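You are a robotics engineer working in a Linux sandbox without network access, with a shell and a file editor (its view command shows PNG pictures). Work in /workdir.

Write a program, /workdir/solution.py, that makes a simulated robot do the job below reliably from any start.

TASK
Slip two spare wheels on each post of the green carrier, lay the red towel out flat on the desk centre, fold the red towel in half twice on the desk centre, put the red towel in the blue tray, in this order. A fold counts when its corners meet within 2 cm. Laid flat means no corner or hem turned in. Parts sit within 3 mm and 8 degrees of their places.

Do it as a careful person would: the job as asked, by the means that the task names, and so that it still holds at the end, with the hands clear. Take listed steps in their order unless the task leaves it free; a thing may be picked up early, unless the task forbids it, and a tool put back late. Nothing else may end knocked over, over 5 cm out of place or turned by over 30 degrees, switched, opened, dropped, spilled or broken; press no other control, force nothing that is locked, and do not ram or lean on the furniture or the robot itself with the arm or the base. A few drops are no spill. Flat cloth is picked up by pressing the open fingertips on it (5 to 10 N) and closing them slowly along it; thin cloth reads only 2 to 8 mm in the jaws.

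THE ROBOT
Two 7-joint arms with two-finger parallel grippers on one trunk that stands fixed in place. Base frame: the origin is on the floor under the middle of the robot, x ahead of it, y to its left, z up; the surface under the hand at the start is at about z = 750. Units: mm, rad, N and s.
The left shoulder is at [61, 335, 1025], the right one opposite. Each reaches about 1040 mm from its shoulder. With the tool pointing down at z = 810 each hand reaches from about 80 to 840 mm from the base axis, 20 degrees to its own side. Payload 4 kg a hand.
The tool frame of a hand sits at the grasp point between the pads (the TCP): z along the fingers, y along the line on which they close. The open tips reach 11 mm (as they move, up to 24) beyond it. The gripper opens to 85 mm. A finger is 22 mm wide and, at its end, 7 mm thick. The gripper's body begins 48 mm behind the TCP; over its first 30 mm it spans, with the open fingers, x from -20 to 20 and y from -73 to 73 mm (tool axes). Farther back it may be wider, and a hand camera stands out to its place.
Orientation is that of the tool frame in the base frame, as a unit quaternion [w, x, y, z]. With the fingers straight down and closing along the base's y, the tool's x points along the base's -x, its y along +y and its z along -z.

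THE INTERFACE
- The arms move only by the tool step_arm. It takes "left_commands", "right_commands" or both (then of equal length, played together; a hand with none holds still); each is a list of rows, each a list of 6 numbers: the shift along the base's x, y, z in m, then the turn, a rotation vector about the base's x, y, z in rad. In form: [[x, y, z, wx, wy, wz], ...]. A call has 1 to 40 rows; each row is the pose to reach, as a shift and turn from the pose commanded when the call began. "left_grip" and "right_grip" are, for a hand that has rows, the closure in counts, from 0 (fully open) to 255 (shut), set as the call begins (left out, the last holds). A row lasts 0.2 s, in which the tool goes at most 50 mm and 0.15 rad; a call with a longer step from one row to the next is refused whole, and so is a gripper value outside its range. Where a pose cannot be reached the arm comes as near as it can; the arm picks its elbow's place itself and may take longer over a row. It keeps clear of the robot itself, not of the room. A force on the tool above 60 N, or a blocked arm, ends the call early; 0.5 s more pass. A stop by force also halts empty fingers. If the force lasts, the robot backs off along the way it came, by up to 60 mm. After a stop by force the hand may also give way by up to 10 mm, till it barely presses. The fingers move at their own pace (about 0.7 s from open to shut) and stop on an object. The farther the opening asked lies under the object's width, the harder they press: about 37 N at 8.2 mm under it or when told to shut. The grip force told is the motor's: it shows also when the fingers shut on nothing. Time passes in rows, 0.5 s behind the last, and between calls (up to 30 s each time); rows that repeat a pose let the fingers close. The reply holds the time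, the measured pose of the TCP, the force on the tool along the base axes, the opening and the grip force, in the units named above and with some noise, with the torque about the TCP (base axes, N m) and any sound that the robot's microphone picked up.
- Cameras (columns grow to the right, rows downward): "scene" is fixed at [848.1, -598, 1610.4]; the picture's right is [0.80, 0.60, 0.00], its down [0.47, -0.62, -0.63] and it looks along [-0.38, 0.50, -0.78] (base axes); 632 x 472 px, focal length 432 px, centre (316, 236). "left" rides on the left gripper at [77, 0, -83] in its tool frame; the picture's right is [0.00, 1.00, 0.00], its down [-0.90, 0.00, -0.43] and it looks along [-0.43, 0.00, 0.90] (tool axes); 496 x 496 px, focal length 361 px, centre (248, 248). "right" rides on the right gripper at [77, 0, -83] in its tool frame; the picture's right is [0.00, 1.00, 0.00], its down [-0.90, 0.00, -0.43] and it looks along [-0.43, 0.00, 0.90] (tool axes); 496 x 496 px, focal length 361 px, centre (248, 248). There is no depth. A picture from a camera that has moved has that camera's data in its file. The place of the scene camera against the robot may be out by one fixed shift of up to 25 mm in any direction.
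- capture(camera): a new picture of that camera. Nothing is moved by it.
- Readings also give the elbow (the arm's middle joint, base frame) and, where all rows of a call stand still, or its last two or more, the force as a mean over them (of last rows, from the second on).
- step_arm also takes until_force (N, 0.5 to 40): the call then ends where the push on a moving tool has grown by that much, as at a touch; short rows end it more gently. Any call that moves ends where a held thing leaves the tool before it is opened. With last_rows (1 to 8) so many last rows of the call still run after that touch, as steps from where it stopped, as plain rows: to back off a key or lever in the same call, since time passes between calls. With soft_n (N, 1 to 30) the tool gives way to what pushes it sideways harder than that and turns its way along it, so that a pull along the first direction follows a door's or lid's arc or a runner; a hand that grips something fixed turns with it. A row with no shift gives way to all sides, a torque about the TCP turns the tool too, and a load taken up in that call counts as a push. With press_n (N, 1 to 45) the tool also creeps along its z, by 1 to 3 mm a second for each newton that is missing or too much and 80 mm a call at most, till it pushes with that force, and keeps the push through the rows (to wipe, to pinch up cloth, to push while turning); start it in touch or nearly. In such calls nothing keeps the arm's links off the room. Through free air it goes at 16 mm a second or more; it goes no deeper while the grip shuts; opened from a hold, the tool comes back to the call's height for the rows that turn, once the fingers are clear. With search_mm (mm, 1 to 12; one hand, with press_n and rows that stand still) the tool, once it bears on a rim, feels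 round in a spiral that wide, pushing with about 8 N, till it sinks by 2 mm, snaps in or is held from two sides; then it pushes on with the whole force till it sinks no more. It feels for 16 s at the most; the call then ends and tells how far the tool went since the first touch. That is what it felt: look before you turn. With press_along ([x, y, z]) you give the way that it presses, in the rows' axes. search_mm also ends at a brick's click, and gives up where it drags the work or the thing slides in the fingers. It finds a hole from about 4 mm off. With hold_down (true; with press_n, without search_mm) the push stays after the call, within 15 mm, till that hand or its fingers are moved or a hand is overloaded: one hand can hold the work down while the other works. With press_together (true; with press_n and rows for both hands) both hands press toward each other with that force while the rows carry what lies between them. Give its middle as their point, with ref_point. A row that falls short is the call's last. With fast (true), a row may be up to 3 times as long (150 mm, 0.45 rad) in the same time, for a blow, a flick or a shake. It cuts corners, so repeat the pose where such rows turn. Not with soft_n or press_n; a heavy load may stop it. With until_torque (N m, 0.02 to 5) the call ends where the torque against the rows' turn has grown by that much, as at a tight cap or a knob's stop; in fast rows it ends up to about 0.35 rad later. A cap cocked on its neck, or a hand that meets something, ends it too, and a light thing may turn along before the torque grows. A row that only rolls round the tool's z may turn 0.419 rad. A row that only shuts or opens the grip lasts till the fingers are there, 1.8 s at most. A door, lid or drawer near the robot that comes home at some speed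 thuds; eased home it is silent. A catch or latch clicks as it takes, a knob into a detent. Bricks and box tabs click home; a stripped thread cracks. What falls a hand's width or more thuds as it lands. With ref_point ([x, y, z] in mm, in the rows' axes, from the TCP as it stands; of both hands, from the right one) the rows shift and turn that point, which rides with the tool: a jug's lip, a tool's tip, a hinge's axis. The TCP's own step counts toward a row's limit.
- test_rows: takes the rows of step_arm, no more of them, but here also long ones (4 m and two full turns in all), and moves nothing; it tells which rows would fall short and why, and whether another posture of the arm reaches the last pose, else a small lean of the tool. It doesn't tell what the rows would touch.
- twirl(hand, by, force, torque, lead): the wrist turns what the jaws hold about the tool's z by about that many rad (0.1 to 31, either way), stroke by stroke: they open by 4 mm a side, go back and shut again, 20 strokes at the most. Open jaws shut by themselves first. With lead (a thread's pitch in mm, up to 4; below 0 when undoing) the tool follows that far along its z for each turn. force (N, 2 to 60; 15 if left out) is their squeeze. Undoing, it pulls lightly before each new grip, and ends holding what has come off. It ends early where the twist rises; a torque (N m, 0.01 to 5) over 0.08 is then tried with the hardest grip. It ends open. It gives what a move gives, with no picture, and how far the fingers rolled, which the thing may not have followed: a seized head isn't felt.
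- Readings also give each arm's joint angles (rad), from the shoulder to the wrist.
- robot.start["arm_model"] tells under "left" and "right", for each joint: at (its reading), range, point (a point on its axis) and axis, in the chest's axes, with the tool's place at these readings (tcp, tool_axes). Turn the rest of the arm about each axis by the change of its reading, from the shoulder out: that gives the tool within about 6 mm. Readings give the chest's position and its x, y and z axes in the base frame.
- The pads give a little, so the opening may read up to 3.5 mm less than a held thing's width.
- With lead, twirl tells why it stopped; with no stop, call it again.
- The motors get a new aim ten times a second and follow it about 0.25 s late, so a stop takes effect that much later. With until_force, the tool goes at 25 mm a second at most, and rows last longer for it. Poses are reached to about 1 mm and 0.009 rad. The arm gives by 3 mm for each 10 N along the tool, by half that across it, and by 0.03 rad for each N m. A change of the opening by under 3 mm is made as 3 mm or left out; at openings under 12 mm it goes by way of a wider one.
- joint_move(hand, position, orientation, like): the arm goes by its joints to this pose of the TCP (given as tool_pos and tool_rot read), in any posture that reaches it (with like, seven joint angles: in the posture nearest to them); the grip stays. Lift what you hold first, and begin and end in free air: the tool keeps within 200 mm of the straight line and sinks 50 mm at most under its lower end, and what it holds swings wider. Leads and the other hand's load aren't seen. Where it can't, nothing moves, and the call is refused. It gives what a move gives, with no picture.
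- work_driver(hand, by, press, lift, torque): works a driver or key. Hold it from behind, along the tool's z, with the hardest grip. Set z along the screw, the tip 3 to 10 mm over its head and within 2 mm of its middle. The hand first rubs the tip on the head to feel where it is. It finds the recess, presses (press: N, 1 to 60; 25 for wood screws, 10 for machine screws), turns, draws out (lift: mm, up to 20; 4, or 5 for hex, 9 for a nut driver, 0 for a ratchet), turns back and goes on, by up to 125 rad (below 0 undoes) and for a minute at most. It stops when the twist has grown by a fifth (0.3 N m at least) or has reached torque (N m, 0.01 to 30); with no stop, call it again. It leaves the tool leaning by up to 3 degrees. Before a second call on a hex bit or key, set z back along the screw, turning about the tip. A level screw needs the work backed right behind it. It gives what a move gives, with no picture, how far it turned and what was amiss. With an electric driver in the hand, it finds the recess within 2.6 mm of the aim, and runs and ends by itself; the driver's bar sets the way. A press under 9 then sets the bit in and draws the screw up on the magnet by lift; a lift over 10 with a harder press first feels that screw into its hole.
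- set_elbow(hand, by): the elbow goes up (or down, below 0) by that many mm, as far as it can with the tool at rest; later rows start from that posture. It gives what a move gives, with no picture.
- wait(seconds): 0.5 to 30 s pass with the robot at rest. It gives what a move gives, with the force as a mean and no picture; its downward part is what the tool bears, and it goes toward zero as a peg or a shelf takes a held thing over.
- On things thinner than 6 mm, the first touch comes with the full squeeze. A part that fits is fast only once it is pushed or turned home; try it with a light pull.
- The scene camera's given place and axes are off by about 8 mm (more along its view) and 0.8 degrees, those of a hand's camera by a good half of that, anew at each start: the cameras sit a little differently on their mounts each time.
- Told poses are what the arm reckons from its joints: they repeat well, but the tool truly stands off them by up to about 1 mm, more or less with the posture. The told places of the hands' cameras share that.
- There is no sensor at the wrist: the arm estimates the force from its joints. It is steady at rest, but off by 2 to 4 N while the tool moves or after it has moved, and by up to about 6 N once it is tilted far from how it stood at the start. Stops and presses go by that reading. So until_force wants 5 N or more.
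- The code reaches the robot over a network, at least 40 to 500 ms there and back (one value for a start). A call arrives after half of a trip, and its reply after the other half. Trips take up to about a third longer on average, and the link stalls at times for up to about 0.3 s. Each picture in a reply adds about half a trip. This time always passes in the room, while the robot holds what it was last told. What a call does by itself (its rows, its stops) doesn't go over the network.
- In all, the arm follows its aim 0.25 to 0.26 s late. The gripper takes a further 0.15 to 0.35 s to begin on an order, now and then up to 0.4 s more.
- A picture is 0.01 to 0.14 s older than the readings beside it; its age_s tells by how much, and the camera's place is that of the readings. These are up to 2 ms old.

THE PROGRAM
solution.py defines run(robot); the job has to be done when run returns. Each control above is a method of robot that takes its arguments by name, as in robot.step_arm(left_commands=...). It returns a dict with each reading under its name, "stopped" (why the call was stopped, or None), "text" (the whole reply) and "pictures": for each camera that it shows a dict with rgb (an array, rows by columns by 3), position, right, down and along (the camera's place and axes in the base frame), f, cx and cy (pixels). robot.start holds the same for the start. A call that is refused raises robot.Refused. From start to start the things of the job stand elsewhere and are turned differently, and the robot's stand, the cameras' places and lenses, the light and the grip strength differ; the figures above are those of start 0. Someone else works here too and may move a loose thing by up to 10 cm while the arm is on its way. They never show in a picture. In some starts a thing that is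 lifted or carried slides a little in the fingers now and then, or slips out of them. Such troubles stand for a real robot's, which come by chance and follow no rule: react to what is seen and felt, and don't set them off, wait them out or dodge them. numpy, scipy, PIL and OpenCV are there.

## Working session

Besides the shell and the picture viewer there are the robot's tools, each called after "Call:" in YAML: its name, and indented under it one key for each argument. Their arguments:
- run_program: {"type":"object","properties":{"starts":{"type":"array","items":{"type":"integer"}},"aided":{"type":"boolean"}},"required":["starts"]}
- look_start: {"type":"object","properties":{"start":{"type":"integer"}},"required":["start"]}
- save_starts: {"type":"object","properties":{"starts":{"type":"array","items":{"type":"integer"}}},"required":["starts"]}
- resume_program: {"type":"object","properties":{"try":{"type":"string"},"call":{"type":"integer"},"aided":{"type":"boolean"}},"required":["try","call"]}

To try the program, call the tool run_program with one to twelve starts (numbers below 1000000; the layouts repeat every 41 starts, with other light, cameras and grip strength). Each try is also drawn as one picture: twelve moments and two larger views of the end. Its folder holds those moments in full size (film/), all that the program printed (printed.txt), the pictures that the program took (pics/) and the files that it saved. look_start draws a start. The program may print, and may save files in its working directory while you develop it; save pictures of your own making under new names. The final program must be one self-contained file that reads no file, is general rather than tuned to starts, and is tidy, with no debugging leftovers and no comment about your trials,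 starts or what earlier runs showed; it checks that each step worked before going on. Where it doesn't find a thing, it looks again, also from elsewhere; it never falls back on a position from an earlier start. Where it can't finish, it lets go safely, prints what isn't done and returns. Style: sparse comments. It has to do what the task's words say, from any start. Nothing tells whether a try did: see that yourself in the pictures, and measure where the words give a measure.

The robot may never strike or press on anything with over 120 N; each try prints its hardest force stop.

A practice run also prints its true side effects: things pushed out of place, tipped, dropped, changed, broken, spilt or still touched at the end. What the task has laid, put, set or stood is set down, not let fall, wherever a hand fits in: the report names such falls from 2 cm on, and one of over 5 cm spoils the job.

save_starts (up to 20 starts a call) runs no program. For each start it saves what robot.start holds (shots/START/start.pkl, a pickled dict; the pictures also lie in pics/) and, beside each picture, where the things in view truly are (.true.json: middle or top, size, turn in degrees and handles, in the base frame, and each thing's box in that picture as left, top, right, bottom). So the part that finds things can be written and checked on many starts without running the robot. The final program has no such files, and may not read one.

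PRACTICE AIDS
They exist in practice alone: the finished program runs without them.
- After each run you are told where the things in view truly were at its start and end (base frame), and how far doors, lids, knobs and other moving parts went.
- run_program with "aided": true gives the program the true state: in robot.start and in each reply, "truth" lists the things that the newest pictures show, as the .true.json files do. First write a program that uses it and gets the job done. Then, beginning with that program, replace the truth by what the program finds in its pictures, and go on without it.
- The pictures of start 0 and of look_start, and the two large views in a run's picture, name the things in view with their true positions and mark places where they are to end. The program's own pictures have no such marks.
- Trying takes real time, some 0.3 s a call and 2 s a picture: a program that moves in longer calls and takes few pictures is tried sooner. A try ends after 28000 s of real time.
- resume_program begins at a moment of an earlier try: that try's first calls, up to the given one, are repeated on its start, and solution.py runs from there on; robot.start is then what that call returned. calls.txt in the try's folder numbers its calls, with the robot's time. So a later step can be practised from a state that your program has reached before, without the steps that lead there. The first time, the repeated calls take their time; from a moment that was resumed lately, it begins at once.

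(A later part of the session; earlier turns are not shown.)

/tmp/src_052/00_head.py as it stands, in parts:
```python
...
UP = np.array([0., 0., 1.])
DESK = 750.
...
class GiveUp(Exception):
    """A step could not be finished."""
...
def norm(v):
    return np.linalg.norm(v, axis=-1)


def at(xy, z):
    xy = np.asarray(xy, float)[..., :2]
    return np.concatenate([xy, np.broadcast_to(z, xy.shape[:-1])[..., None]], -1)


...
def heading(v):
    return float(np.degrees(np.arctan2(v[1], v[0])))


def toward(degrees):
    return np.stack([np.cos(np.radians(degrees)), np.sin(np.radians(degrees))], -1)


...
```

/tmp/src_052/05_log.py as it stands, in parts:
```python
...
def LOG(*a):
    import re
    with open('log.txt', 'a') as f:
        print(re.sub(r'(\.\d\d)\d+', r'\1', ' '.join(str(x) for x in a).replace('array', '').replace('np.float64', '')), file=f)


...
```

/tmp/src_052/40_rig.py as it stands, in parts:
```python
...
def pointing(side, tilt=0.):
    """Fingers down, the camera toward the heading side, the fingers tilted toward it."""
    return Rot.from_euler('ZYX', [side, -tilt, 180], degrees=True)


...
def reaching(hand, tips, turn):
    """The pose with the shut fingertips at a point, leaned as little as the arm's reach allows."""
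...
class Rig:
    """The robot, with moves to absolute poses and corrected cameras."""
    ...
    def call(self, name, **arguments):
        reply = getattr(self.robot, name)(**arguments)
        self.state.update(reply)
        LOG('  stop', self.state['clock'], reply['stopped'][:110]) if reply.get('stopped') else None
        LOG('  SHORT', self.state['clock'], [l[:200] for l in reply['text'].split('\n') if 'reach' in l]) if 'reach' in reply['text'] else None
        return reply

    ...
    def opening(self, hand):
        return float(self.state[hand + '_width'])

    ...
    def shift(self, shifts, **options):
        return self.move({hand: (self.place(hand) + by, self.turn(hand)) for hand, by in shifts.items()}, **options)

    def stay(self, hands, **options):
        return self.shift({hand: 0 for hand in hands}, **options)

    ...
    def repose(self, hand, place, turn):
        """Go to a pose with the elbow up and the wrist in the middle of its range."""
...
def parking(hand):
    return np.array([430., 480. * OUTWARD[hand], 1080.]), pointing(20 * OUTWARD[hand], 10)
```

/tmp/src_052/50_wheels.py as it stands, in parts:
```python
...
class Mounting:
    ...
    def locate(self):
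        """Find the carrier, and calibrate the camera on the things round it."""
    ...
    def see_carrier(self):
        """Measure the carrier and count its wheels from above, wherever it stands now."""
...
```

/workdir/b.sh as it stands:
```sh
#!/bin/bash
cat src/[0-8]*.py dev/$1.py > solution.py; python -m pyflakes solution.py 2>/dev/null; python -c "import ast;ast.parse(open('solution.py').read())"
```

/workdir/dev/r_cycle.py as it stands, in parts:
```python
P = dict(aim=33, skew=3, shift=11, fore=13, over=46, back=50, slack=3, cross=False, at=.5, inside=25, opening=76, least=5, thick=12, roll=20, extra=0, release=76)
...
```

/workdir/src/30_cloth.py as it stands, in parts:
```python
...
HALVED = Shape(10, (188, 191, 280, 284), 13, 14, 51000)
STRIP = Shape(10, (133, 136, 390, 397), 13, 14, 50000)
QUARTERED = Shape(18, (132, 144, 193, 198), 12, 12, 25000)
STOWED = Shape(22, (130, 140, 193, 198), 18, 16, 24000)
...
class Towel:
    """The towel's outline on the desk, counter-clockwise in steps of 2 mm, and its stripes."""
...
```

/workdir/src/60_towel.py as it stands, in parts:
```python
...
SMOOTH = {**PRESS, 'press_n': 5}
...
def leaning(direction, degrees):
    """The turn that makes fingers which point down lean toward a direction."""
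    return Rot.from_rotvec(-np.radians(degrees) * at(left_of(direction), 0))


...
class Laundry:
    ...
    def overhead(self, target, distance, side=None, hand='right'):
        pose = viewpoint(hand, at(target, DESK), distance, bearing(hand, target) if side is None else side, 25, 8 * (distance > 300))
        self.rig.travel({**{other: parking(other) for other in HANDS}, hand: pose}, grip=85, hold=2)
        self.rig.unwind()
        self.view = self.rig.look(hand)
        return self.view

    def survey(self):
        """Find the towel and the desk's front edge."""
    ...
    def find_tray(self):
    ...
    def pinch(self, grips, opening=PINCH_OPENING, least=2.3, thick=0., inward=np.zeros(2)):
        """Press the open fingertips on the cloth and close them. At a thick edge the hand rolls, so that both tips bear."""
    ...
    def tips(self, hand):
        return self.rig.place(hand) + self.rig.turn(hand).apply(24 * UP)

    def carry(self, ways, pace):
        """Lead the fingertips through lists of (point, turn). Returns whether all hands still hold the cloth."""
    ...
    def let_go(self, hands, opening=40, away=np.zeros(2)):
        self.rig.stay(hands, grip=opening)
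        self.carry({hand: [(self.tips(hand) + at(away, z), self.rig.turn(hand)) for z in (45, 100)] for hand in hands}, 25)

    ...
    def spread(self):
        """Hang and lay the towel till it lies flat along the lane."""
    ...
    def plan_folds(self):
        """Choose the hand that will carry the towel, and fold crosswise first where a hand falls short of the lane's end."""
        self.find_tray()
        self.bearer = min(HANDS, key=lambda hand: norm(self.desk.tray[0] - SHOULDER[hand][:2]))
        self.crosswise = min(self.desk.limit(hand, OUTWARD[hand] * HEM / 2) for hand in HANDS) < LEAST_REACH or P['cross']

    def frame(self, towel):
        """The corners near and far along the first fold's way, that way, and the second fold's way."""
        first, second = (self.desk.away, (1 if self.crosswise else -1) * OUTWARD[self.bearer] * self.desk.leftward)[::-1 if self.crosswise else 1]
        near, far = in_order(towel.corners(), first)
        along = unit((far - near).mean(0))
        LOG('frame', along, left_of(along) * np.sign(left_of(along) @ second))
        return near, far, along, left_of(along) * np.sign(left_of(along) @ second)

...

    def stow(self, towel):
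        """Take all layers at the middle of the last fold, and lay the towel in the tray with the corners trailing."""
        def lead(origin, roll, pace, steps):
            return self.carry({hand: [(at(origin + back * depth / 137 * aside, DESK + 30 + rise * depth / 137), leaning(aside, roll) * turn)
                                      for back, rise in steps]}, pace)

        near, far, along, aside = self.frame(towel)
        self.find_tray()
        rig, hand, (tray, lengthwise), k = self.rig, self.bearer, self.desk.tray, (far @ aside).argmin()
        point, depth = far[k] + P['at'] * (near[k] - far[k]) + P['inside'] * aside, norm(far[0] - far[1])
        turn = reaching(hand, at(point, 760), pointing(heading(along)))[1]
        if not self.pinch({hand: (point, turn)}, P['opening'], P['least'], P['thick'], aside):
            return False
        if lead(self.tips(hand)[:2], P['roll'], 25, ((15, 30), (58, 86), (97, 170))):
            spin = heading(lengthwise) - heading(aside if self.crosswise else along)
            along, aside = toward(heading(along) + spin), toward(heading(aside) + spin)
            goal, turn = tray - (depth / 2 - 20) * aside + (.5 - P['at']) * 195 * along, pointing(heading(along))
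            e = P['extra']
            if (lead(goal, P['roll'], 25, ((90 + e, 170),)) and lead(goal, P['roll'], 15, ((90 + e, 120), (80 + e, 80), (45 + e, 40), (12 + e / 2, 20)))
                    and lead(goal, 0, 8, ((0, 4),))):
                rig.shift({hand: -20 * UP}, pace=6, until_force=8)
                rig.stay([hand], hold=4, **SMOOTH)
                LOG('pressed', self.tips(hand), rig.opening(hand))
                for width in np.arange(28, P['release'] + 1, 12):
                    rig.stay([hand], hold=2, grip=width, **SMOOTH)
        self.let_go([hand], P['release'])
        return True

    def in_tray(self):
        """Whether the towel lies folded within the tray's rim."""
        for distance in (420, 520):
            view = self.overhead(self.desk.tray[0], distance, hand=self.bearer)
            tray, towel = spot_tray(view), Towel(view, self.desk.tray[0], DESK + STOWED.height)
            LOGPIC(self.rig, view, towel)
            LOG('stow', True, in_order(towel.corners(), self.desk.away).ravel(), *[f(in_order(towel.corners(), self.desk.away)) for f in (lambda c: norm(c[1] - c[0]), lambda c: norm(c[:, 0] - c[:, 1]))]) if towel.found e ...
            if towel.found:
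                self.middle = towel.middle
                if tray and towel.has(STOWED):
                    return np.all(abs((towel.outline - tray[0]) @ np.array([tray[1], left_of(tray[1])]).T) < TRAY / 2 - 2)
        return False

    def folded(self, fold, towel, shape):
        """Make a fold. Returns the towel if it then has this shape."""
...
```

```bash
cd /workdir; python - <<'EOF'
s=open('src/60_towel.py').read()
a=s.index('    def stow(self, towel):'); b=s.index('    def in_tray(self):')
s=s[:a]+'''    def stow(self, towel):
        """Take all layers at the middle of the last fold, and draw the towel over the tray's rim with the corners trailing."""
        near, far, along, aside = self.frame(towel)
        self.find_tray()
        rig, hand, (tray, lengthwise), k = self.rig, self.bearer, self.desk.tray, (far @ aside).argmin()
        point, depth = far[k] + P['at'] * (near[k] - far[k]) + P['inside'] * aside, norm(far[0] - far[1])
        turn = reaching(hand, at(point, 760), pointing(heading(along)))[1]
        if not self.pinch({hand: (point, turn)}, P['opening'], P['least'], P['thick'], aside):
            return False
        way = [(at(self.tips(hand)[:2] - 30 * aside, DESK + 42), leaning(aside, P['roll']) * turn)]
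        spin = heading(lengthwise) - heading(aside if self.crosswise else along)
        along, aside = toward(heading(along) + spin), toward(heading(aside) + spin)
        goal, turn = tray - (depth / 2 - P['end']) * aside + (.5 - P['at']) * 195 * along, leaning(aside, P['roll']) * pointing(heading(along))
        way += [(at(goal + back * aside, DESK + z), turn) for back, z in ((175, P['high']), (35, P['high']), (10, 45), (0, 30))]
        if self.carry({hand: way}, P['pace']):
            rig.shift({hand: -16 * UP}, pace=6, until_force=8)
            rig.stay([hand], hold=4, **SMOOTH)
            LOG('pressed', self.tips(hand), rig.opening(hand))
            for width in np.arange(28, P['release'] + 1, 12):
                rig.stay([hand], hold=2, grip=width, **SMOOTH)
        self.let_go([hand], P['release'])
        return True

'''+s[b:]
open('src/60_towel.py','w').write(s)
EOF
grep -n "closeup" runs/055_start48/log.txt | head -2; grep -B3 -m1 closeup runs/055_start48/log.txt | cut -c1-200; grep capture runs/055_start48/calls.txt | sed -n 15,40p | tr '\n' ';'
```

```text
109:closeup desk [ 704.13 -135.73]
254:closeup desk [ 700.64 -135.98]
joints left [-0.79  0.11 -0.45  1.66  0.05  1.21 -0.01]
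joints right [ 0.34  0.63 -0.08  1.52  0.36  0.61 -0.63]
  look right 269.0 [([[700.0, -120.0, 780.0], [693.0, -128.0, 753.0], [696.0, -128.0, 759.0], [702.0, -136.0, 764.0]], 0.27, 785.0)]
closeup desk [ 704.13 -135.73]
75 184.3 s capture;77 189.4 s capture;87 210.3 s capture;88 211.0 s capture;93 222.0 s capture;105 248.8 s capture;107 252.1 s capture;109 253.9 s capture;113 265.5 s capture;115 269.4 s capture;142 326.4 s capture;167 379.4 s capture;169 383.5 s capture;171 387.4 s capture;187 427.2 s capture;200 456.1 s capture;213 487.6 s capture;231 534.5 s capture;249 581.8 s capture;251 586.8 s capture;261 607.6 s capture;262 608.5 s capture;267 619.2 s capture;279 644.5 s capture;281 647.1 s capture;283 648.9 s capture;
```

```bash
cd /workdir; cat > dev/r_cycle.py <<'EOF'
P = dict(aim=33, skew=3, shift=15, fore=13, over=39, back=50, slack=8, cross=False, at=.5, inside=25, opening=76, least=5, thick=12, roll=20, end=20, high=60, pace=15, release=76)


def corners_now(rig):
    return next((np.array(t['own_corners']) for t in rig.state['truth'] if t['name'] == 'red towel'), np.zeros((4, 3)))


def close_up(self, towel, tag):
    near, far, along, aside = self.frame(towel)
    corner = far[(far @ aside).argmax()]
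    self.overhead(corner - 10 * along - 5 * aside, 270, heading(along), self.bearer if tag == 'tray' else 'right')
    LOG('closeup', tag, corner)
    C = corners_now(self.rig)[:, :2]
    return norm(C[:, None] - C).max()


def run(robot):
    import os
    rng = np.random.default_rng(int.from_bytes(os.urandom(4), 'little'))
    rig = Rig(robot)
    rig.repose('left', *parking('left'))
    m = Mounting(rig)
    choose, carry = Laundry.choose, Laundry.carry

    def capped(self, towel):
        if rig.state['clock'] > 560:
            raise GiveUp('time')
        return choose(self, towel)

    def watched(self, ways, pace):
        if len(ways) == 1 and len(next(iter(ways.values()))) == 5:
            (hand, way), = ways.items()
            way = way[:2] + [((way[1][0] + way[2][0]) / 2, way[2][1])] + way[2:]
            for n in range(len(way)):
                if not carry(self, {hand: way[n:n + 1]}, pace):
                    return False
                if n in (1, 2, 3, 5):
                    rig.call('capture', camera='scene')
                    LOG('  drag', n, rig.state['clock'], self.tips(hand), corners_now(rig).tolist())
            return True
        return carry(self, ways, pace)
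    Laundry.choose, Laundry.carry = capped, watched
    try:
        m.locate()
        m.see_carrier()
        self = Laundry(rig, m.carrier)
        self.survey()
        while rig.state['clock'] < 480:
            self.plan_folds()
            towel = self.folded(self.first_fold, self.spread(), STRIP if self.crosswise else HALVED)
            towel = towel and self.folded(self.second_fold, towel, QUARTERED)
            if towel and close_up(self, towel, 'desk') < 30:
                pick = lambda *a: a[rng.integers(len(a))]
                P.update(pick(dict(inside=25, opening=76), dict(inside=31, opening=84)), at=pick(.38, .5), roll=pick(10, 25), high=pick(55, 70), release=pick(52, 76))
                LOG('verdict', {k: P[k] for k in ('at', 'inside', 'roll', 'high', 'release')})
                if self.stow(towel):
                    self.in_tray()
                    close_up(self, Towel(self.view, self.desk.tray[0], DESK + STOWED.height), 'tray')
                else:
                    LOG('stow', False)
    except GiveUp as e:
        print('Not done:', e)
    print('END', rig.state['clock'])
EOF
sed -i "s/LOG('stow', True, in_order(towel.corners(), self.desk.away).ravel(), \*\[f(in_order(towel.corners(), self.desk.away)) for f in (lambda c: norm(c\[1\] - c\[0\]), lambda c: norm(c\[:, 0\] - c\[:, 1\]))\]) if towel.found else None/&/" src/60_towel.py; ./b.sh r_cycle
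```

```text
(no output)
```

Call:
run_program:
  starts: [54,55,56,57,58,59,60,61,62,63,64,65]
  aided: true

```text
start 54: the program ran to its end; ended at 576 s after 256 calls; force stops 0; side effects: none; picture: runs/056_start54/film.png
truly, at the start (base frame, mm): green wheel carrier middle [769.0, -297.0, 788.0], turned 112.0 degrees; white-rimmed spare wheel middle [567.0, -321.0, 767.0], turned -154.0 degrees; white-rimmed spare wheel middle [611.0, -387.0, 768.0], turned -84.0 degrees; white-rimmed spare wheel middle [680.0, -295.0, 768.0], turned -84.0 degrees; white-rimmed spare wheel middle [700.0, -425.0, 766.0], turned 30.0 degrees; red towel middle [754.0, -16.0, 768.0], its own corners [[733.0, 6.0, 753.0], [670.0, -90.0, 756.0], [893.0, -48.0, 753.0], [710.0, 134.0, 753.0]], 34% lying open; desk centre top [715.0, -40.0, 750.0], turned -90.0 degrees; pit tray top [647.0, 303.0, 754.0], turned -89.0 degrees; blue tray middle [647.0, 303.0, 765.0], turned -89.0 degrees
truly, at the end (base frame, mm): green wheel carrier middle [769.0, -297.0, 788.0], turned 112.0 degrees; white-rimmed spare wheel middle [567.0, -321.0, 767.0], turned -154.0 degrees; white-rimmed spare wheel middle [611.0, -387.0, 768.0], turned -84.0 degrees; white-rimmed spare wheel middle [680.0, -295.0, 768.0], turned -84.0 degrees; white-rimmed spare wheel middle [700.0, -425.0, 766.0], turned 30.0 degrees; red towel middle [709.0, -14.0, 762.0], its own corners [[693.0, -38.0, 783.0], [931.0, -24.0, 763.0], [697.0, 12.0, 753.0], [491.0, -61.0, 748.0]], 46% lying open; desk centre top [715.0, -40.0, 750.0], turned -90.0 degrees; pit tray top [647.0, 303.0, 754.0], turned -89.0 degrees; blue tray middle [647.0, 303.0, 765.0], turned -89.0 degrees
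truly, parts that move: tester switch slides from 0 (shut) to 10 (open) mm: 0 at the start, 0 to 0 on the way, 0 at the end; tester knob turns from 0 (shut) to 135 (open) degrees: 45 at the start, 45 to 45 on the way, 45 at the end; right suspension arm turns from 0 (shut) to 22 (open) degrees: -0 at the start, -0 to -0 on the way, -0 at the end; crown gear turns from 0 (shut) to 360 (open) degrees: -0 at the start, -0 to -0 on the way, -0 at the end
Not done: time
END 575.5

start 55: the program ran to its end; ended at 504 s after 251 calls; force stops 0; side effects: none; picture: runs/056_start55/film.png
truly, at the start (base frame, mm): green wheel carrier middle [609.0, -335.0, 789.0], turned -88.0 degrees; white-rimmed spare wheel middle [419.0, -287.0, 767.0], turned 102.0 degrees; white-rimmed spare wheel middle [465.0, -424.0, 767.0], turned -58.0 degrees; white-rimmed spare wheel middle [533.0, -295.0, 768.0], turned -88.0 degrees; white-rimmed spare wheel middle [535.0, -379.0, 768.0], turned -88.0 degrees; red towel middle [526.0, -107.0, 774.0], its own corners [[524.0, -92.0, 753.0], [466.0, -201.0, 759.0], [598.0, -111.0, 781.0], [421.0, 4.0, 753.0]], 27% lying open; desk centre top [565.0, -40.0, 750.0], turned -90.0 degrees; pit tray top [495.0, 305.0, 754.0], turned -93.0 degrees; small plywood board middle [534.0, -337.0, 753.0], turned -88.0 degrees; hub carrier middle [668.0, -464.0, 766.0], turned -70.0 degrees; drive shaft middle [728.0, -390.0, 753.0], turned -94.0 degrees; hub carrier middle [667.0, -512.0, 766.0], turned -120.0 degrees; drive shaft middle [750.0, -390.0, 753.0], turned -84.0 degrees; 2 mm black hex key middle [800.0, 75.0, 751.0], turned -102.0 degrees; model shock absorber middle [666.0, -565.0, 757.0], turned -90.0 degrees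; blue tray middle [495.0, 305.0, 765.0], turned -93.0 degrees
truly, at the end (base frame, mm): green wheel carrier middle [609.0, -335.0, 789.0], turned -88.0 degrees; white-rimmed spare wheel middle [419.0, -287.0, 767.0], turned 102.0 degrees; white-rimmed spare wheel middle [465.0, -424.0, 767.0], turned -58.0 degrees; white-rimmed spare wheel middle [533.0, -295.0, 768.0], turned -88.0 degrees; white-rimmed spare wheel middle [535.0, -379.0, 768.0], turned -88.0 degrees; red towel middle [607.0, -53.0, 756.0], its own corners [[692.0, 101.0, 753.0], [731.0, -167.0, 757.0], [707.0, -182.0, 764.0], [670.0, 83.0, 759.0]], 55% lying open; desk centre top [565.0, -40.0, 750.0], turned -90.0 degrees; pit tray top [496.0, 331.0, 754.0], turned -93.0 degrees; blue tray middle [496.0, 331.0, 765.0], turned -93.0 degrees; 3 mm silver hex key middle [712.0, 359.0, 751.0], turned -10.0 degrees
truly, parts that move: shock absorber rod slides from 0 (shut) to 11 (open) mm: -0 at the start, -0 to -0 on the way, -0 at the end; right suspension arm turns from 0 (shut) to 22 (open) degrees: -0 at the start, -0 to -0 on the way, -0 at the end; parts scale tare button slides from 0 (shut) to 2 (open) mm: -0 at the start, -0 to -0 on the way, -0 at the end
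END 503.5

start 56: the program ran to its end; ended at 546 s after 294 calls; force stops 0; side effects: none; picture: runs/056_start56/film.png
truly, at the start (base frame, mm): green wheel carrier middle [675.0, -245.0, 787.0], turned -176.0 degrees; white-rimmed spare wheel middle [493.0, -205.0, 768.0], turned 81.0 degrees; white-rimmed spare wheel middle [466.0, -285.0, 768.0], turned -139.0 degrees; white-rimmed spare wheel middle [565.0, -173.0, 768.0], turned -90.0 degrees; white-rimmed spare wheel middle [550.0, -301.0, 767.0], turned 27.0 degrees; red towel middle [662.0, 90.0, 769.0], its own corners [[650.0, 129.0, 753.0], [571.0, 28.0, 753.0], [760.0, 6.0, 753.0], [652.0, 234.0, 753.0]], 30% lying open; desk centre top [615.0, 110.0, 750.0], turned -90.0 degrees; pit tray top [546.0, 437.0, 754.0], turned -92.0 degrees; small plywood board middle [565.0, -215.0, 753.0], turned -90.0 degrees; wheel nut middle [715.0, -315.0, 780.0], turned -70.0 degrees; wheel nut middle [715.0, -360.0, 780.0], turned -120.0 degrees; hub carrier middle [718.0, -314.0, 766.0], turned -70.0 degrees; hub carrier middle [717.0, -361.0, 766.0], turned -120.0 degrees; drive shaft middle [778.0, -240.0, 753.0], turned -94.0 degrees; model shock absorber middle [717.0, -415.0, 757.0], turned -90.0 degrees; drive shaft middle [800.0, -240.0, 753.0], turned -84.0 degrees
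truly, at the end (base frame, mm): green wheel carrier middle [675.0, -245.0, 787.0], turned -176.0 degrees; white-rimmed spare wheel middle [493.0, -205.0, 768.0], turned 81.0 degrees; white-rimmed spare wheel middle [466.0, -285.0, 768.0], turned -139.0 degrees; white-rimmed spare wheel middle [565.0, -173.0, 768.0], turned -90.0 degrees; white-rimmed spare wheel middle [550.0, -301.0, 767.0], turned 27.0 degrees; red towel middle [546.0, 576.0, 768.0], its own corners [[625.0, 506.0, 759.0], [641.0, 510.0, 784.0], [647.0, 512.0, 768.0], [633.0, 509.0, 762.0]], 25% lying open; desk centre top [615.0, 110.0, 750.0], turned -90.0 degrees; pit tray top [548.0, 550.0, 754.0], turned -92.0 degrees; blue tray middle [548.0, 550.0, 765.0], turned -92.0 degrees; 3 mm silver hex key middle [762.0, 509.0, 751.0], turned -10.0 degrees; small screwdriver middle [785.0, 464.0, 758.0], turned 7.0 degrees; art brush middle [800.0, 608.0, 755.0], turned -1.0 degrees; art brush middle [815.0, 580.0, 755.0], turned 2.0 degrees; white cap middle [860.0, 411.0, 758.0], turned 39.0 degrees; thread lock tube middle [879.0, 388.0, 756.0], turned 39.0 degrees; parts scale middle [815.0, 750.0, 759.0], turned -90.0 degrees
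truly, parts that move: shock absorber rod slides from 0 (shut) to 11 (open) mm: -0 at the start, -0 to -0 on the way, -0 at the end; right suspension arm turns from 0 (shut) to 22 (open) degrees: -0 at the start, -0 to -0 on the way, -0 at the end; parts scale tare button slides from 0 (shut) to 2 (open) mm: -0 at the start, -0 to -0 on the way, -0 at the end
END 546.0

start 57: the program ran to its end; ended at 590 s after 277 calls; force stops 0; side effects: none; picture: runs/056_start57/film.png
truly, at the start (base frame, mm): green wheel carrier middle [752.0, -170.0, 789.0], turned -80.0 degrees; white-rimmed spare wheel middle [594.0, -154.0, 768.0], turned -80.0 degrees; white-rimmed spare wheel middle [613.0, -248.0, 768.0], turned 47.0 degrees; white-rimmed spare wheel middle [671.0, -141.0, 768.0], turned -80.0 degrees; white-rimmed spare wheel middle [685.0, -224.0, 768.0], turned -80.0 degrees; red towel middle [703.0, 147.0, 767.0], its own corners [[679.0, 179.0, 753.0], [599.0, 86.0, 756.0], [817.0, 55.0, 753.0], [756.0, 318.0, 753.0]], 36% lying open; desk centre top [715.0, 110.0, 750.0], turned -90.0 degrees; pit tray top [650.0, 422.0, 754.0], turned -87.0 degrees
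truly, at the end (base frame, mm): green wheel carrier middle [752.0, -170.0, 789.0], turned -80.0 degrees; white-rimmed spare wheel middle [594.0, -154.0, 768.0], turned -80.0 degrees; white-rimmed spare wheel middle [613.0, -248.0, 768.0], turned 47.0 degrees; white-rimmed spare wheel middle [671.0, -141.0, 768.0], turned -80.0 degrees; white-rimmed spare wheel middle [685.0, -224.0, 768.0], turned -80.0 degrees; red towel middle [734.0, 142.0, 754.0], its own corners [[884.0, 282.0, 780.0], [883.0, 11.0, 764.0], [548.0, 0.0, 753.0], [542.0, 274.0, 757.0]], 92% lying open; desk centre top [715.0, 110.0, 750.0], turned -90.0 degrees; pit tray top [649.0, 436.0, 754.0], turned -86.0 degrees; blue tray middle [649.0, 436.0, 765.0], turned -86.0 degrees
truly, parts that move: tester switch slides from 0 (shut) to 10 (open) mm: 0 at the start, 0 to 0 on the way, 0 at the end; shock absorber rod slides from 0 (shut) to 11 (open) mm: -0 at the start, -0 to -0 on the way, -0 at the end; tester knob turns from 0 (shut) to 135 (open) degrees: 45 at the start, 45 to 45 on the way, 45 at the end; right suspension arm turns from 0 (shut) to 22 (open) degrees: -0 at the start, -0 to -0 on the way, -0 at the end; crown gear turns from 0 (shut) to 360 (open) degrees: -0 at the start, -0 to -0 on the way, -0 at the end; pinion shaft turns from 0 (shut) to 360 (open) degrees: -0 at the start, -0 to -0 on the way, -0 at the end; parts scale tare button slides from 0 (shut) to 2 (open) mm: -0 at the start, -0 to -0 on the way, -0 at the end
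Not done: time
END 589.7

start 58: the program ran to its end; ended at 636 s after 307 calls; force stops 0; side effects: none; picture: runs/056_start58/film.png
truly, at the start (base frame, mm): green wheel carrier middle [738.0, -264.0, 789.0], turned -89.0 degrees; white-rimmed spare wheel middle [556.0, -266.0, 768.0], turned -11.0 degrees; white-rimmed spare wheel middle [586.0, -349.0, 768.0], turned 177.0 degrees; white-rimmed spare wheel middle [670.0, -233.0, 768.0], turned 4.0 degrees; white-rimmed spare wheel middle [664.0, -307.0, 768.0], turned -89.0 degrees; red towel middle [731.0, 33.0, 769.0], its own corners [[712.0, 57.0, 753.0], [637.0, -39.0, 756.0], [836.0, 14.0, 753.0], [696.0, 174.0, 753.0]], 29% lying open; desk centre top [715.0, 60.0, 750.0], turned -90.0 degrees; pit tray top [653.0, 320.0, 754.0], turned -91.0 degrees; blue tray middle [653.0, 320.0, 765.0], turned -91.0 degrees
truly, at the end (base frame, mm): green wheel carrier middle [738.0, -264.0, 789.0], turned -89.0 degrees; white-rimmed spare wheel middle [556.0, -266.0, 768.0], turned -11.0 degrees; white-rimmed spare wheel middle [586.0, -349.0, 768.0], turned 177.0 degrees; white-rimmed spare wheel middle [670.0, -233.0, 768.0], turned 4.0 degrees; white-rimmed spare wheel middle [664.0, -307.0, 768.0], turned -89.0 degrees; red towel middle [669.0, -32.0, 762.0], its own corners [[771.0, -89.0, 762.0], [775.0, -87.0, 777.0], [764.0, -58.0, 771.0], [773.0, -80.0, 753.0]], 27% lying open; desk centre top [715.0, 60.0, 750.0], turned -90.0 degrees; pit tray top [658.0, 421.0, 754.0], turned -95.0 degrees; blue tray middle [658.0, 421.0, 765.0], turned -95.0 degrees
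truly, parts that move: shock absorber rod slides from 0 (shut) to 11 (open) mm: -0 at the start, -0 to -0 on the way, -0 at the end; right suspension arm turns from 0 (shut) to 22 (open) degrees: -0 at the start, -0 to -0 on the way, -0 at the end; parts scale tare button slides from 0 (shut) to 2 (open) mm: -0 at the start, -0 to -0 on the way, -0 at the end; pinion shaft turns from 0 (shut) to 360 (open) degrees: -0 at the start, -0 to -0 on the way, -0 at the end; crown gear turns from 0 (shut) to 360 (open) degrees: -0 at the start, -0 to -0 on the way, -0 at the end
END 635.9

start 59: the program ran to its end; ended at 592 s after 310 calls; force stops 0; side effects: none; picture: runs/056_start59/film.png
truly, at the start (base frame, mm): green wheel carrier middle [713.0, -185.0, 788.0], turned -111.0 degrees; white-rimmed spare wheel middle [507.0, -128.0, 767.0], turned 71.0 degrees; white-rimmed spare wheel middle [495.0, -266.0, 766.0], turned 12.0 degrees; white-rimmed spare wheel middle [615.0, -173.0, 768.0], turned -90.0 degrees; white-rimmed spare wheel middle [615.0, -257.0, 768.0], turned -90.0 degrees; red towel middle [725.0, 73.0, 770.0], its own corners [[714.0, 119.0, 753.0], [620.0, 29.0, 756.0], [845.0, 0.0, 753.0], [695.0, 206.0, 776.0]], 28% lying open; desk centre top [665.0, 110.0, 750.0], turned -90.0 degrees; pit tray top [600.0, 435.0, 754.0], turned -94.0 degrees; small plywood board middle [615.0, -215.0, 753.0], turned -90.0 degrees
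truly, at the end (base frame, mm): green wheel carrier middle [713.0, -185.0, 788.0], turned -111.0 degrees; white-rimmed spare wheel middle [507.0, -128.0, 767.0], turned 71.0 degrees; white-rimmed spare wheel middle [495.0, -266.0, 766.0], turned 12.0 degrees; white-rimmed spare wheel middle [615.0, -173.0, 768.0], turned -90.0 degrees; white-rimmed spare wheel middle [615.0, -257.0, 768.0], turned -90.0 degrees; red towel middle [609.0, 546.0, 767.0], its own corners [[701.0, 486.0, 763.0], [706.0, 475.0, 768.0], [708.0, 490.0, 775.0], [697.0, 483.0, 757.0]], 25% lying open; desk centre top [665.0, 110.0, 750.0], turned -90.0 degrees; pit tray top [608.0, 550.0, 754.0], turned -95.0 degrees; blue tray middle [608.0, 550.0, 765.0], turned -95.0 degrees; small screwdriver middle [836.0, 464.0, 758.0], turned 7.0 degrees; 3 mm silver hex key middle [812.0, 509.0, 751.0], turned -10.0 degrees; art brush middle [865.0, 580.0, 755.0], turned 2.0 degrees; art brush middle [850.0, 608.0, 755.0], turned -1.0 degrees; parts scale tare button middle [779.0, 695.0, 769.0], slid to -0.0 (shut 0.0, open 2.0); white cap middle [910.0, 411.0, 758.0], turned 39.0 degrees; steel parts dish middle [920.0, 520.0, 760.0], turned -90.0 degrees
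truly, parts that move: tester switch slides from 0 (shut) to 10 (open) mm: 0 at the start, 0 to 0 on the way, 0 at the end; tester knob turns from 0 (shut) to 135 (open) degrees: 45 at the start, 45 to 45 on the way, 45 at the end; shock absorber rod slides from 0 (shut) to 11 (open) mm: -0 at the start, -0 to -0 on the way, -0 at the end; right suspension arm turns from 0 (shut) to 22 (open) degrees: -0 at the start, -0 to -0 on the way, -0 at the end; parts scale tare button slides from 0 (shut) to 2 (open) mm: -0 at the start, -0 to -0 on the way, -0 at the end; pinion shaft turns from 0 (shut) to 360 (open) degrees: -0 at the start, -0 to -0 on the way, -0 at the end; crown gear turns from 0 (shut) to 360 (open) degrees: -0 at the start, -0 to -0 on the way, -0 at the end
END 591.5

start 60: the program ran to its end; ended at 636 s after 335 calls; force stops 0; side effects: none; picture: runs/056_start60/film.png
truly, at the start (base frame, mm): green wheel carrier middle [724.0, -284.0, 787.0], turned -63.0 degrees; white-rimmed spare wheel middle [534.0, -290.0, 768.0], turned 77.0 degrees; white-rimmed spare wheel middle [537.0, -357.0, 768.0], turned -90.0 degrees; white-rimmed spare wheel middle [615.0, -273.0, 768.0], turned -90.0 degrees; white-rimmed spare wheel middle [611.0, -394.0, 768.0], turned 167.0 degrees; red towel middle [718.0, -9.0, 769.0], its own corners [[714.0, 24.0, 753.0], [604.0, -32.0, 756.0], [787.0, -124.0, 753.0], [735.0, 128.0, 768.0]], 28% lying open; desk centre top [665.0, 10.0, 750.0], turned -90.0 degrees; pit tray top [610.0, 321.0, 754.0], turned -91.0 degrees; small plywood board middle [615.0, -315.0, 753.0], turned -90.0 degrees; blue tray middle [610.0, 321.0, 765.0], turned -91.0 degrees
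truly, at the end (base frame, mm): green wheel carrier middle [724.0, -284.0, 787.0], turned -63.0 degrees; white-rimmed spare wheel middle [534.0, -290.0, 768.0], turned 77.0 degrees; white-rimmed spare wheel middle [537.0, -357.0, 768.0], turned -90.0 degrees; white-rimmed spare wheel middle [615.0, -273.0, 768.0], turned -90.0 degrees; white-rimmed spare wheel middle [611.0, -394.0, 768.0], turned 167.0 degrees; red towel middle [629.0, -86.0, 763.0], its own corners [[726.0, -142.0, 758.0], [730.0, -155.0, 762.0], [729.0, -138.0, 770.0], [727.0, -130.0, 753.0]], 28% lying open; desk centre top [665.0, 10.0, 750.0], turned -90.0 degrees; pit tray top [610.0, 321.0, 754.0], turned -91.0 degrees; blue tray middle [610.0, 321.0, 765.0], turned -91.0 degrees
truly, parts that move: tester knob turns from 0 (shut) to 135 (open) degrees: 45 at the start, 45 to 45 on the way, 45 at the end; shock absorber rod slides from 0 (shut) to 11 (open) mm: -0 at the start, -0 to -0 on the way, -0 at the end; right suspension arm turns from 0 (shut) to 22 (open) degrees: -0 at the start, -0 to -0 on the way, -0 at the end; parts scale tare button slides from 0 (shut) to 2 (open) mm: -0 at the start, -0 to -0 on the way, -0 at the end; pinion shaft turns from 0 (shut) to 360 (open) degrees: -0 at the start, -0 to -0 on the way, -0 at the end
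END 635.8

start 61: the program ran to its end; ended at 582 s after 294 calls; force stops 0; side effects: none; picture: runs/056_start61/film.png
truly, at the start (base frame, mm): green wheel carrier middle [590.0, -365.0, 789.0], turned -90.0 degrees; white-rimmed spare wheel middle [437.0, -273.0, 766.0], turned 27.0 degrees; white-rimmed spare wheel middle [435.0, -361.0, 768.0], turned -163.0 degrees; white-rimmed spare wheel middle [515.0, -323.0, 768.0], turned -90.0 degrees; white-rimmed spare wheel middle [515.0, -407.0, 768.0], turned -90.0 degrees; red towel middle [555.0, -120.0, 774.0], its own corners [[547.0, -73.0, 753.0], [459.0, -168.0, 759.0], [641.0, -149.0, 753.0], [499.0, -20.0, 753.0]], 23% lying open; desk centre top [565.0, -40.0, 750.0], turned -90.0 degrees; pit tray top [506.0, 293.0, 754.0], turned -88.0 degrees; small plywood board middle [515.0, -365.0, 753.0], turned -90.0 degrees; wheel nut middle [665.0, -465.0, 780.0], turned -70.0 degrees; hub carrier middle [668.0, -464.0, 766.0], turned -70.0 degrees; blue tray middle [506.0, 293.0, 765.0], turned -88.0 degrees; hub carrier middle [667.0, -512.0, 766.0], turned -120.0 degrees; drive shaft middle [728.0, -390.0, 753.0], turned -94.0 degrees; drive shaft middle [750.0, -390.0, 753.0], turned -84.0 degrees
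truly, at the end (base frame, mm): green wheel carrier middle [590.0, -365.0, 789.0], turned -90.0 degrees; white-rimmed spare wheel middle [437.0, -273.0, 766.0], turned 27.0 degrees; white-rimmed spare wheel middle [435.0, -361.0, 768.0], turned -163.0 degrees; white-rimmed spare wheel middle [515.0, -323.0, 768.0], turned -90.0 degrees; white-rimmed spare wheel middle [515.0, -407.0, 768.0], turned -90.0 degrees; red towel middle [504.0, 315.0, 766.0], its own corners [[588.0, 242.0, 759.0], [601.0, 260.0, 777.0], [599.0, 244.0, 770.0], [586.0, 238.0, 765.0]], 26% lying open; desk centre top [565.0, -40.0, 750.0], turned -90.0 degrees; pit tray top [504.0, 320.0, 754.0], turned -87.0 degrees; blue tray middle [504.0, 320.0, 765.0], turned -87.0 degrees; small screwdriver middle [735.0, 314.0, 758.0], turned 7.0 degrees; 3 mm silver hex key middle [712.0, 359.0, 751.0], turned -10.0 degrees; thread lock tube middle [829.0, 238.0, 756.0], turned 39.0 degrees; art brush middle [765.0, 430.0, 755.0], turned 2.0 degrees; steel parts dish middle [820.0, 370.0, 760.0], turned -90.0 degrees; art brush middle [750.0, 458.0, 755.0], turned -1.0 degrees; small plywood board middle [515.0, -365.0, 753.0], turned -90.0 degrees
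truly, parts that move: shock absorber rod slides from 0 (shut) to 11 (open) mm: -0 at the start, -0 to -0 on the way, -0 at the end; right suspension arm turns from 0 (shut) to 22 (open) degrees: -0 at the start, -0 to -0 on the way, -0 at the end; pinion shaft turns from 0 (shut) to 360 (open) degrees: -0 at the start, -0 to -0 on the way, -0 at the end; parts scale tare button slides from 0 (shut) to 2 (open) mm: -0 at the start, -0 to -0 on the way, -0 at the end
END 581.5

start 62: the program ran to its end; ended at 578 s after 277 calls; force stops 0; side effects: none; picture: runs/056_start62/film.png
truly, at the start (base frame, mm): green wheel carrier middle [654.0, -297.0, 788.0], turned -102.0 degrees; white-rimmed spare wheel middle [482.0, -291.0, 768.0], turned 9.0 degrees; white-rimmed spare wheel middle [486.0, -364.0, 768.0], turned -97.0 degrees; white-rimmed spare wheel middle [568.0, -303.0, 768.0], turned 5.0 degrees; white-rimmed spare wheel middle [563.0, -374.0, 768.0], turned -97.0 degrees; red towel middle [675.0, -42.0, 768.0], its own corners [[652.0, -17.0, 753.0], [592.0, -127.0, 755.0], [809.0, -86.0, 753.0], [621.0, 95.0, 753.0]], 31% lying open; desk centre top [615.0, -40.0, 750.0], turned -90.0 degrees; pit tray top [555.0, 278.0, 754.0], turned -96.0 degrees; small plywood board middle [568.0, -332.0, 753.0], turned -97.0 degrees; wheel nut middle [715.0, -465.0, 780.0], turned -70.0 degrees; wheel nut middle [715.0, -510.0, 780.0], turned -120.0 degrees; hub carrier middle [718.0, -464.0, 766.0], turned -70.0 degrees; hub carrier middle [717.0, -511.0, 766.0], turned -120.0 degrees; model shock absorber middle [717.0, -565.0, 757.0], turned -90.0 degrees; drive shaft middle [778.0, -390.0, 753.0], turned -94.0 degrees; blue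 tray middle [555.0, 278.0, 765.0], turned -96.0 degrees
truly, at the end (base frame, mm): green wheel carrier middle [654.0, -297.0, 788.0], turned -102.0 degrees; white-rimmed spare wheel middle [482.0, -291.0, 768.0], turned 9.0 degrees; white-rimmed spare wheel middle [486.0, -364.0, 768.0], turned -97.0 degrees; white-rimmed spare wheel middle [568.0, -303.0, 768.0], turned 5.0 degrees; white-rimmed spare wheel middle [563.0, -374.0, 768.0], turned -97.0 degrees; red towel middle [675.0, -5.0, 754.0], its own corners [[476.0, -120.0, 753.0], [513.0, 156.0, 753.0], [754.0, 98.0, 762.0], [782.0, -166.0, 766.0]], 83% lying open; desk centre top [615.0, -40.0, 750.0], turned -90.0 degrees; pit tray top [557.0, 288.0, 754.0], turned -96.0 degrees; blue tray middle [557.0, 288.0, 765.0], turned -96.0 degrees
truly, parts that move: right suspension arm turns from 0 (shut) to 22 (open) degrees: -0 at the start, -0 to -0 on the way, -0 at the end; parts scale tare button slides from 0 (shut) to 2 (open) mm: -0 at the start, -0 to -0 on the way, -0 at the end
Not done: time
END 578.0

start 63: the program ran to its end; ended at 548 s after 270 calls; force stops 0; side effects: none; picture: runs/056_start63/film.png
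truly, at the start (base frame, mm): green wheel carrier middle [627.0, -230.0, 789.0], turned -79.0 degrees; white-rimmed spare wheel middle [469.0, -217.0, 768.0], turned -79.0 degrees; white-rimmed spare wheel middle [485.0, -299.0, 768.0], turned -79.0 degrees; white-rimmed spare wheel middle [546.0, -202.0, 768.0], turned -79.0 degrees; white-rimmed spare wheel middle [562.0, -285.0, 768.0], turned -79.0 degrees; red towel middle [573.0, 74.0, 770.0], its own corners [[566.0, 115.0, 753.0], [469.0, 41.0, 757.0], [680.0, -7.0, 753.0], [563.0, 213.0, 774.0]], 29% lying open; desk centre top [615.0, 60.0, 750.0], turned -90.0 degrees; pit tray top [562.0, 346.0, 754.0], turned -89.0 degrees; small plywood board middle [554.0, -243.0, 753.0], turned -79.0 degrees; blue tray middle [562.0, 346.0, 765.0], turned -89.0 degrees; wheel nut middle [715.0, -365.0, 780.0], turned -70.0 degrees; wheel nut middle [715.0, -410.0, 780.0], turned -120.0 degrees; hub carrier middle [718.0, -364.0, 766.0], turned -70.0 degrees; hub carrier middle [717.0, -412.0, 766.0], turned -120.0 degrees; drive shaft middle [778.0, -290.0, 753.0], turned -94.0 degrees; 2 mm black hex key middle [850.0, 175.0, 751.0], turned -102.0 degrees
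truly, at the end (base frame, mm): green wheel carrier middle [627.0, -230.0, 789.0], turned -79.0 degrees; white-rimmed spare wheel middle [469.0, -217.0, 768.0], turned -79.0 degrees; white-rimmed spare wheel middle [485.0, -299.0, 768.0], turned -79.0 degrees; white-rimmed spare wheel middle [546.0, -202.0, 768.0], turned -79.0 degrees; white-rimmed spare wheel middle [562.0, -285.0, 768.0], turned -79.0 degrees; red towel middle [600.0, 12.0, 763.0], its own corners [[693.0, -72.0, 766.0], [684.0, -58.0, 759.0], [687.0, -47.0, 753.0], [696.0, -53.0, 782.0]], 28% lying open; desk centre top [615.0, 60.0, 750.0], turned -90.0 degrees; pit tray top [562.0, 371.0, 754.0], turned -89.0 degrees; blue tray middle [562.0, 371.0, 765.0], turned -89.0 degrees
truly, parts that move: shock absorber rod slides from 0 (shut) to 11 (open) mm: -0 at the start, -0 to -0 on the way, -0 at the end; right suspension arm turns from 0 (shut) to 22 (open) degrees: -0 at the start, -0 to -0 on the way, -0 at the end; parts scale tare button slides from 0 (shut) to 2 (open) mm: -0 at the start, -0 to -0 on the way, -0 at the end; pinion shaft turns from 0 (shut) to 360 (open) degrees: -0 at the start, -0 to -0 on the way, -0 at the end; crown gear turns from 0 (shut) to 360 (open) degrees: -0 at the start, -0 to -0 on the way, -0 at the end
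END 547.2

start 64: the program ran to its end; ended at 597 s after 263 calls; force stops 0; side effects: none; picture: runs/056_start64/film.png
truly, at the start (base frame, mm): green wheel carrier middle [631.0, -349.0, 787.0], turned 45.0 degrees; white-rimmed spare wheel middle [412.0, -274.0, 766.0], turned 106.0 degrees; white-rimmed spare wheel middle [434.0, -351.0, 768.0], turned 68.0 degrees; white-rimmed spare wheel middle [515.0, -323.0, 768.0], turned -90.0 degrees; white-rimmed spare wheel middle [515.0, -407.0, 768.0], turned -90.0 degrees; red towel middle [553.0, 34.0, 768.0], its own corners [[533.0, 58.0, 753.0], [464.0, -45.0, 756.0], [685.0, -19.0, 753.0], [510.0, 155.0, 791.0]], 30% lying open; desk centre top [565.0, -40.0, 750.0], turned -90.0 degrees; pit tray top [502.0, 247.0, 754.0], turned -83.0 degrees; small plywood board middle [515.0, -365.0, 753.0], turned -90.0 degrees; blue tray middle [502.0, 247.0, 765.0], turned -83.0 degrees
truly, at the end (base frame, mm): green wheel carrier middle [631.0, -349.0, 787.0], turned 45.0 degrees; white-rimmed spare wheel middle [412.0, -274.0, 766.0], turned 106.0 degrees; white-rimmed spare wheel middle [434.0, -351.0, 768.0], turned 68.0 degrees; white-rimmed spare wheel middle [515.0, -323.0, 768.0], turned -90.0 degrees; white-rimmed spare wheel middle [515.0, -407.0, 768.0], turned -90.0 degrees; red towel middle [549.0, -35.0, 753.0], its own corners [[738.0, -172.0, 765.0], [747.0, 98.0, 753.0], [358.0, 99.0, 763.0], [355.0, -170.0, 753.0]], 99% lying open; desk centre top [565.0, -40.0, 750.0], turned -90.0 degrees; pit tray top [500.0, 256.0, 754.0], turned -84.0 degrees; blue tray middle [500.0, 256.0, 765.0], turned -84.0 degrees; small plywood board middle [515.0, -365.0, 753.0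], turned -90.0 degrees; 2 mm black hex key middle [795.0, 76.0, 751.0], turned -119.0 degrees; drive shaft middle [728.0, -390.0, 753.0], turned -94.0 degrees; hub carrier middle [668.0, -464.0, 766.0], turned -70.0 degrees
truly, parts that move: shock absorber rod slides from 0 (shut) to 11 (open) mm: -0 at the start, -0 to -0 on the way, -0 at the end; parts scale tare button slides from 0 (shut) to 2 (open) mm: -0 at the start, -0 to -0 on the way, -0 at the end
END 597.0

start 65: the program ran to its end; ended at 541 s after 250 calls; force stops 0; side effects: none; picture: runs/056_start65/film.png
truly, at the start (base frame, mm): green wheel carrier middle [785.0, -337.0, 787.0], turned 30.0 degrees; white-rimmed spare wheel middle [587.0, -373.0, 768.0], turned -90.0 degrees; white-rimmed spare wheel middle [597.0, -468.0, 768.0], turned 103.0 degrees; white-rimmed spare wheel middle [652.0, -369.0, 768.0], turned 86.0 degrees; white-rimmed spare wheel middle [665.0, -457.0, 768.0], turned -90.0 degrees; red towel middle [652.0, -96.0, 770.0], its own corners [[644.0, -58.0, 753.0], [544.0, -140.0, 760.0], [740.0, -139.0, 753.0], [661.0, 50.0, 753.0]], 27% lying open; pit tray top [654.0, 215.0, 754.0], turned -91.0 degrees; small plywood board middle [665.0, -415.0, 753.0], turned -90.0 degrees; blue tray middle [654.0, 215.0, 765.0], turned -91.0 degrees; wheel nut middle [815.0, -515.0, 780.0], turned -70.0 degrees; hub carrier middle [818.0, -514.0, 766.0], turned -70.0 degrees; wheel nut middle [815.0, -560.0, 780.0], turned -120.0 degrees
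truly, at the end (base frame, mm): green wheel carrier middle [785.0, -337.0, 787.0], turned 30.0 degrees; white-rimmed spare wheel middle [587.0, -373.0, 768.0], turned -90.0 degrees; white-rimmed spare wheel middle [597.0, -468.0, 768.0], turned 103.0 degrees; white-rimmed spare wheel middle [652.0, -369.0, 768.0], turned 86.0 degrees; white-rimmed spare wheel middle [665.0, -457.0, 768.0], turned -90.0 degrees; red towel middle [664.0, -160.0, 763.0], its own corners [[758.0, -220.0, 758.0], [765.0, -231.0, 766.0], [763.0, -217.0, 772.0], [760.0, -210.0, 753.0]], 28% lying open; desk centre top [715.0, -90.0, 750.0], turned -90.0 degrees; pit tray top [654.0, 215.0, 754.0], turned -91.0 degrees; instruction sheet middle [635.0, 650.0, 750.0], its own corners [[523.0, 713.0, 750.0], [538.0, 565.0, 750.0], [747.0, 587.0, 750.0], [732.0, 735.0, 750.0]], 100% lying open
truly, parts that move: tester switch slides from 0 (shut) to 10 (open) mm: 0 at the start, 0 to 0 on the way, 0 at the end; shock absorber rod slides from 0 (shut) to 11 (open) mm: -0 at the start, -0 to -0 on the way, -0 at the end; right suspension arm turns from 0 (shut) to 22 (open) degrees: -0 at the start, -0 to -0 on the way, -0 at the end; crown gear turns from 0 (shut) to 360 (open) degrees: -0 at the start, -0 to -0 on the way, -0 at the end; pinion shaft turns from 0 (shut) to 360 (open) degrees: -0 at the start, -0 to -0 on the way, -0 at the end
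END 540.7
```

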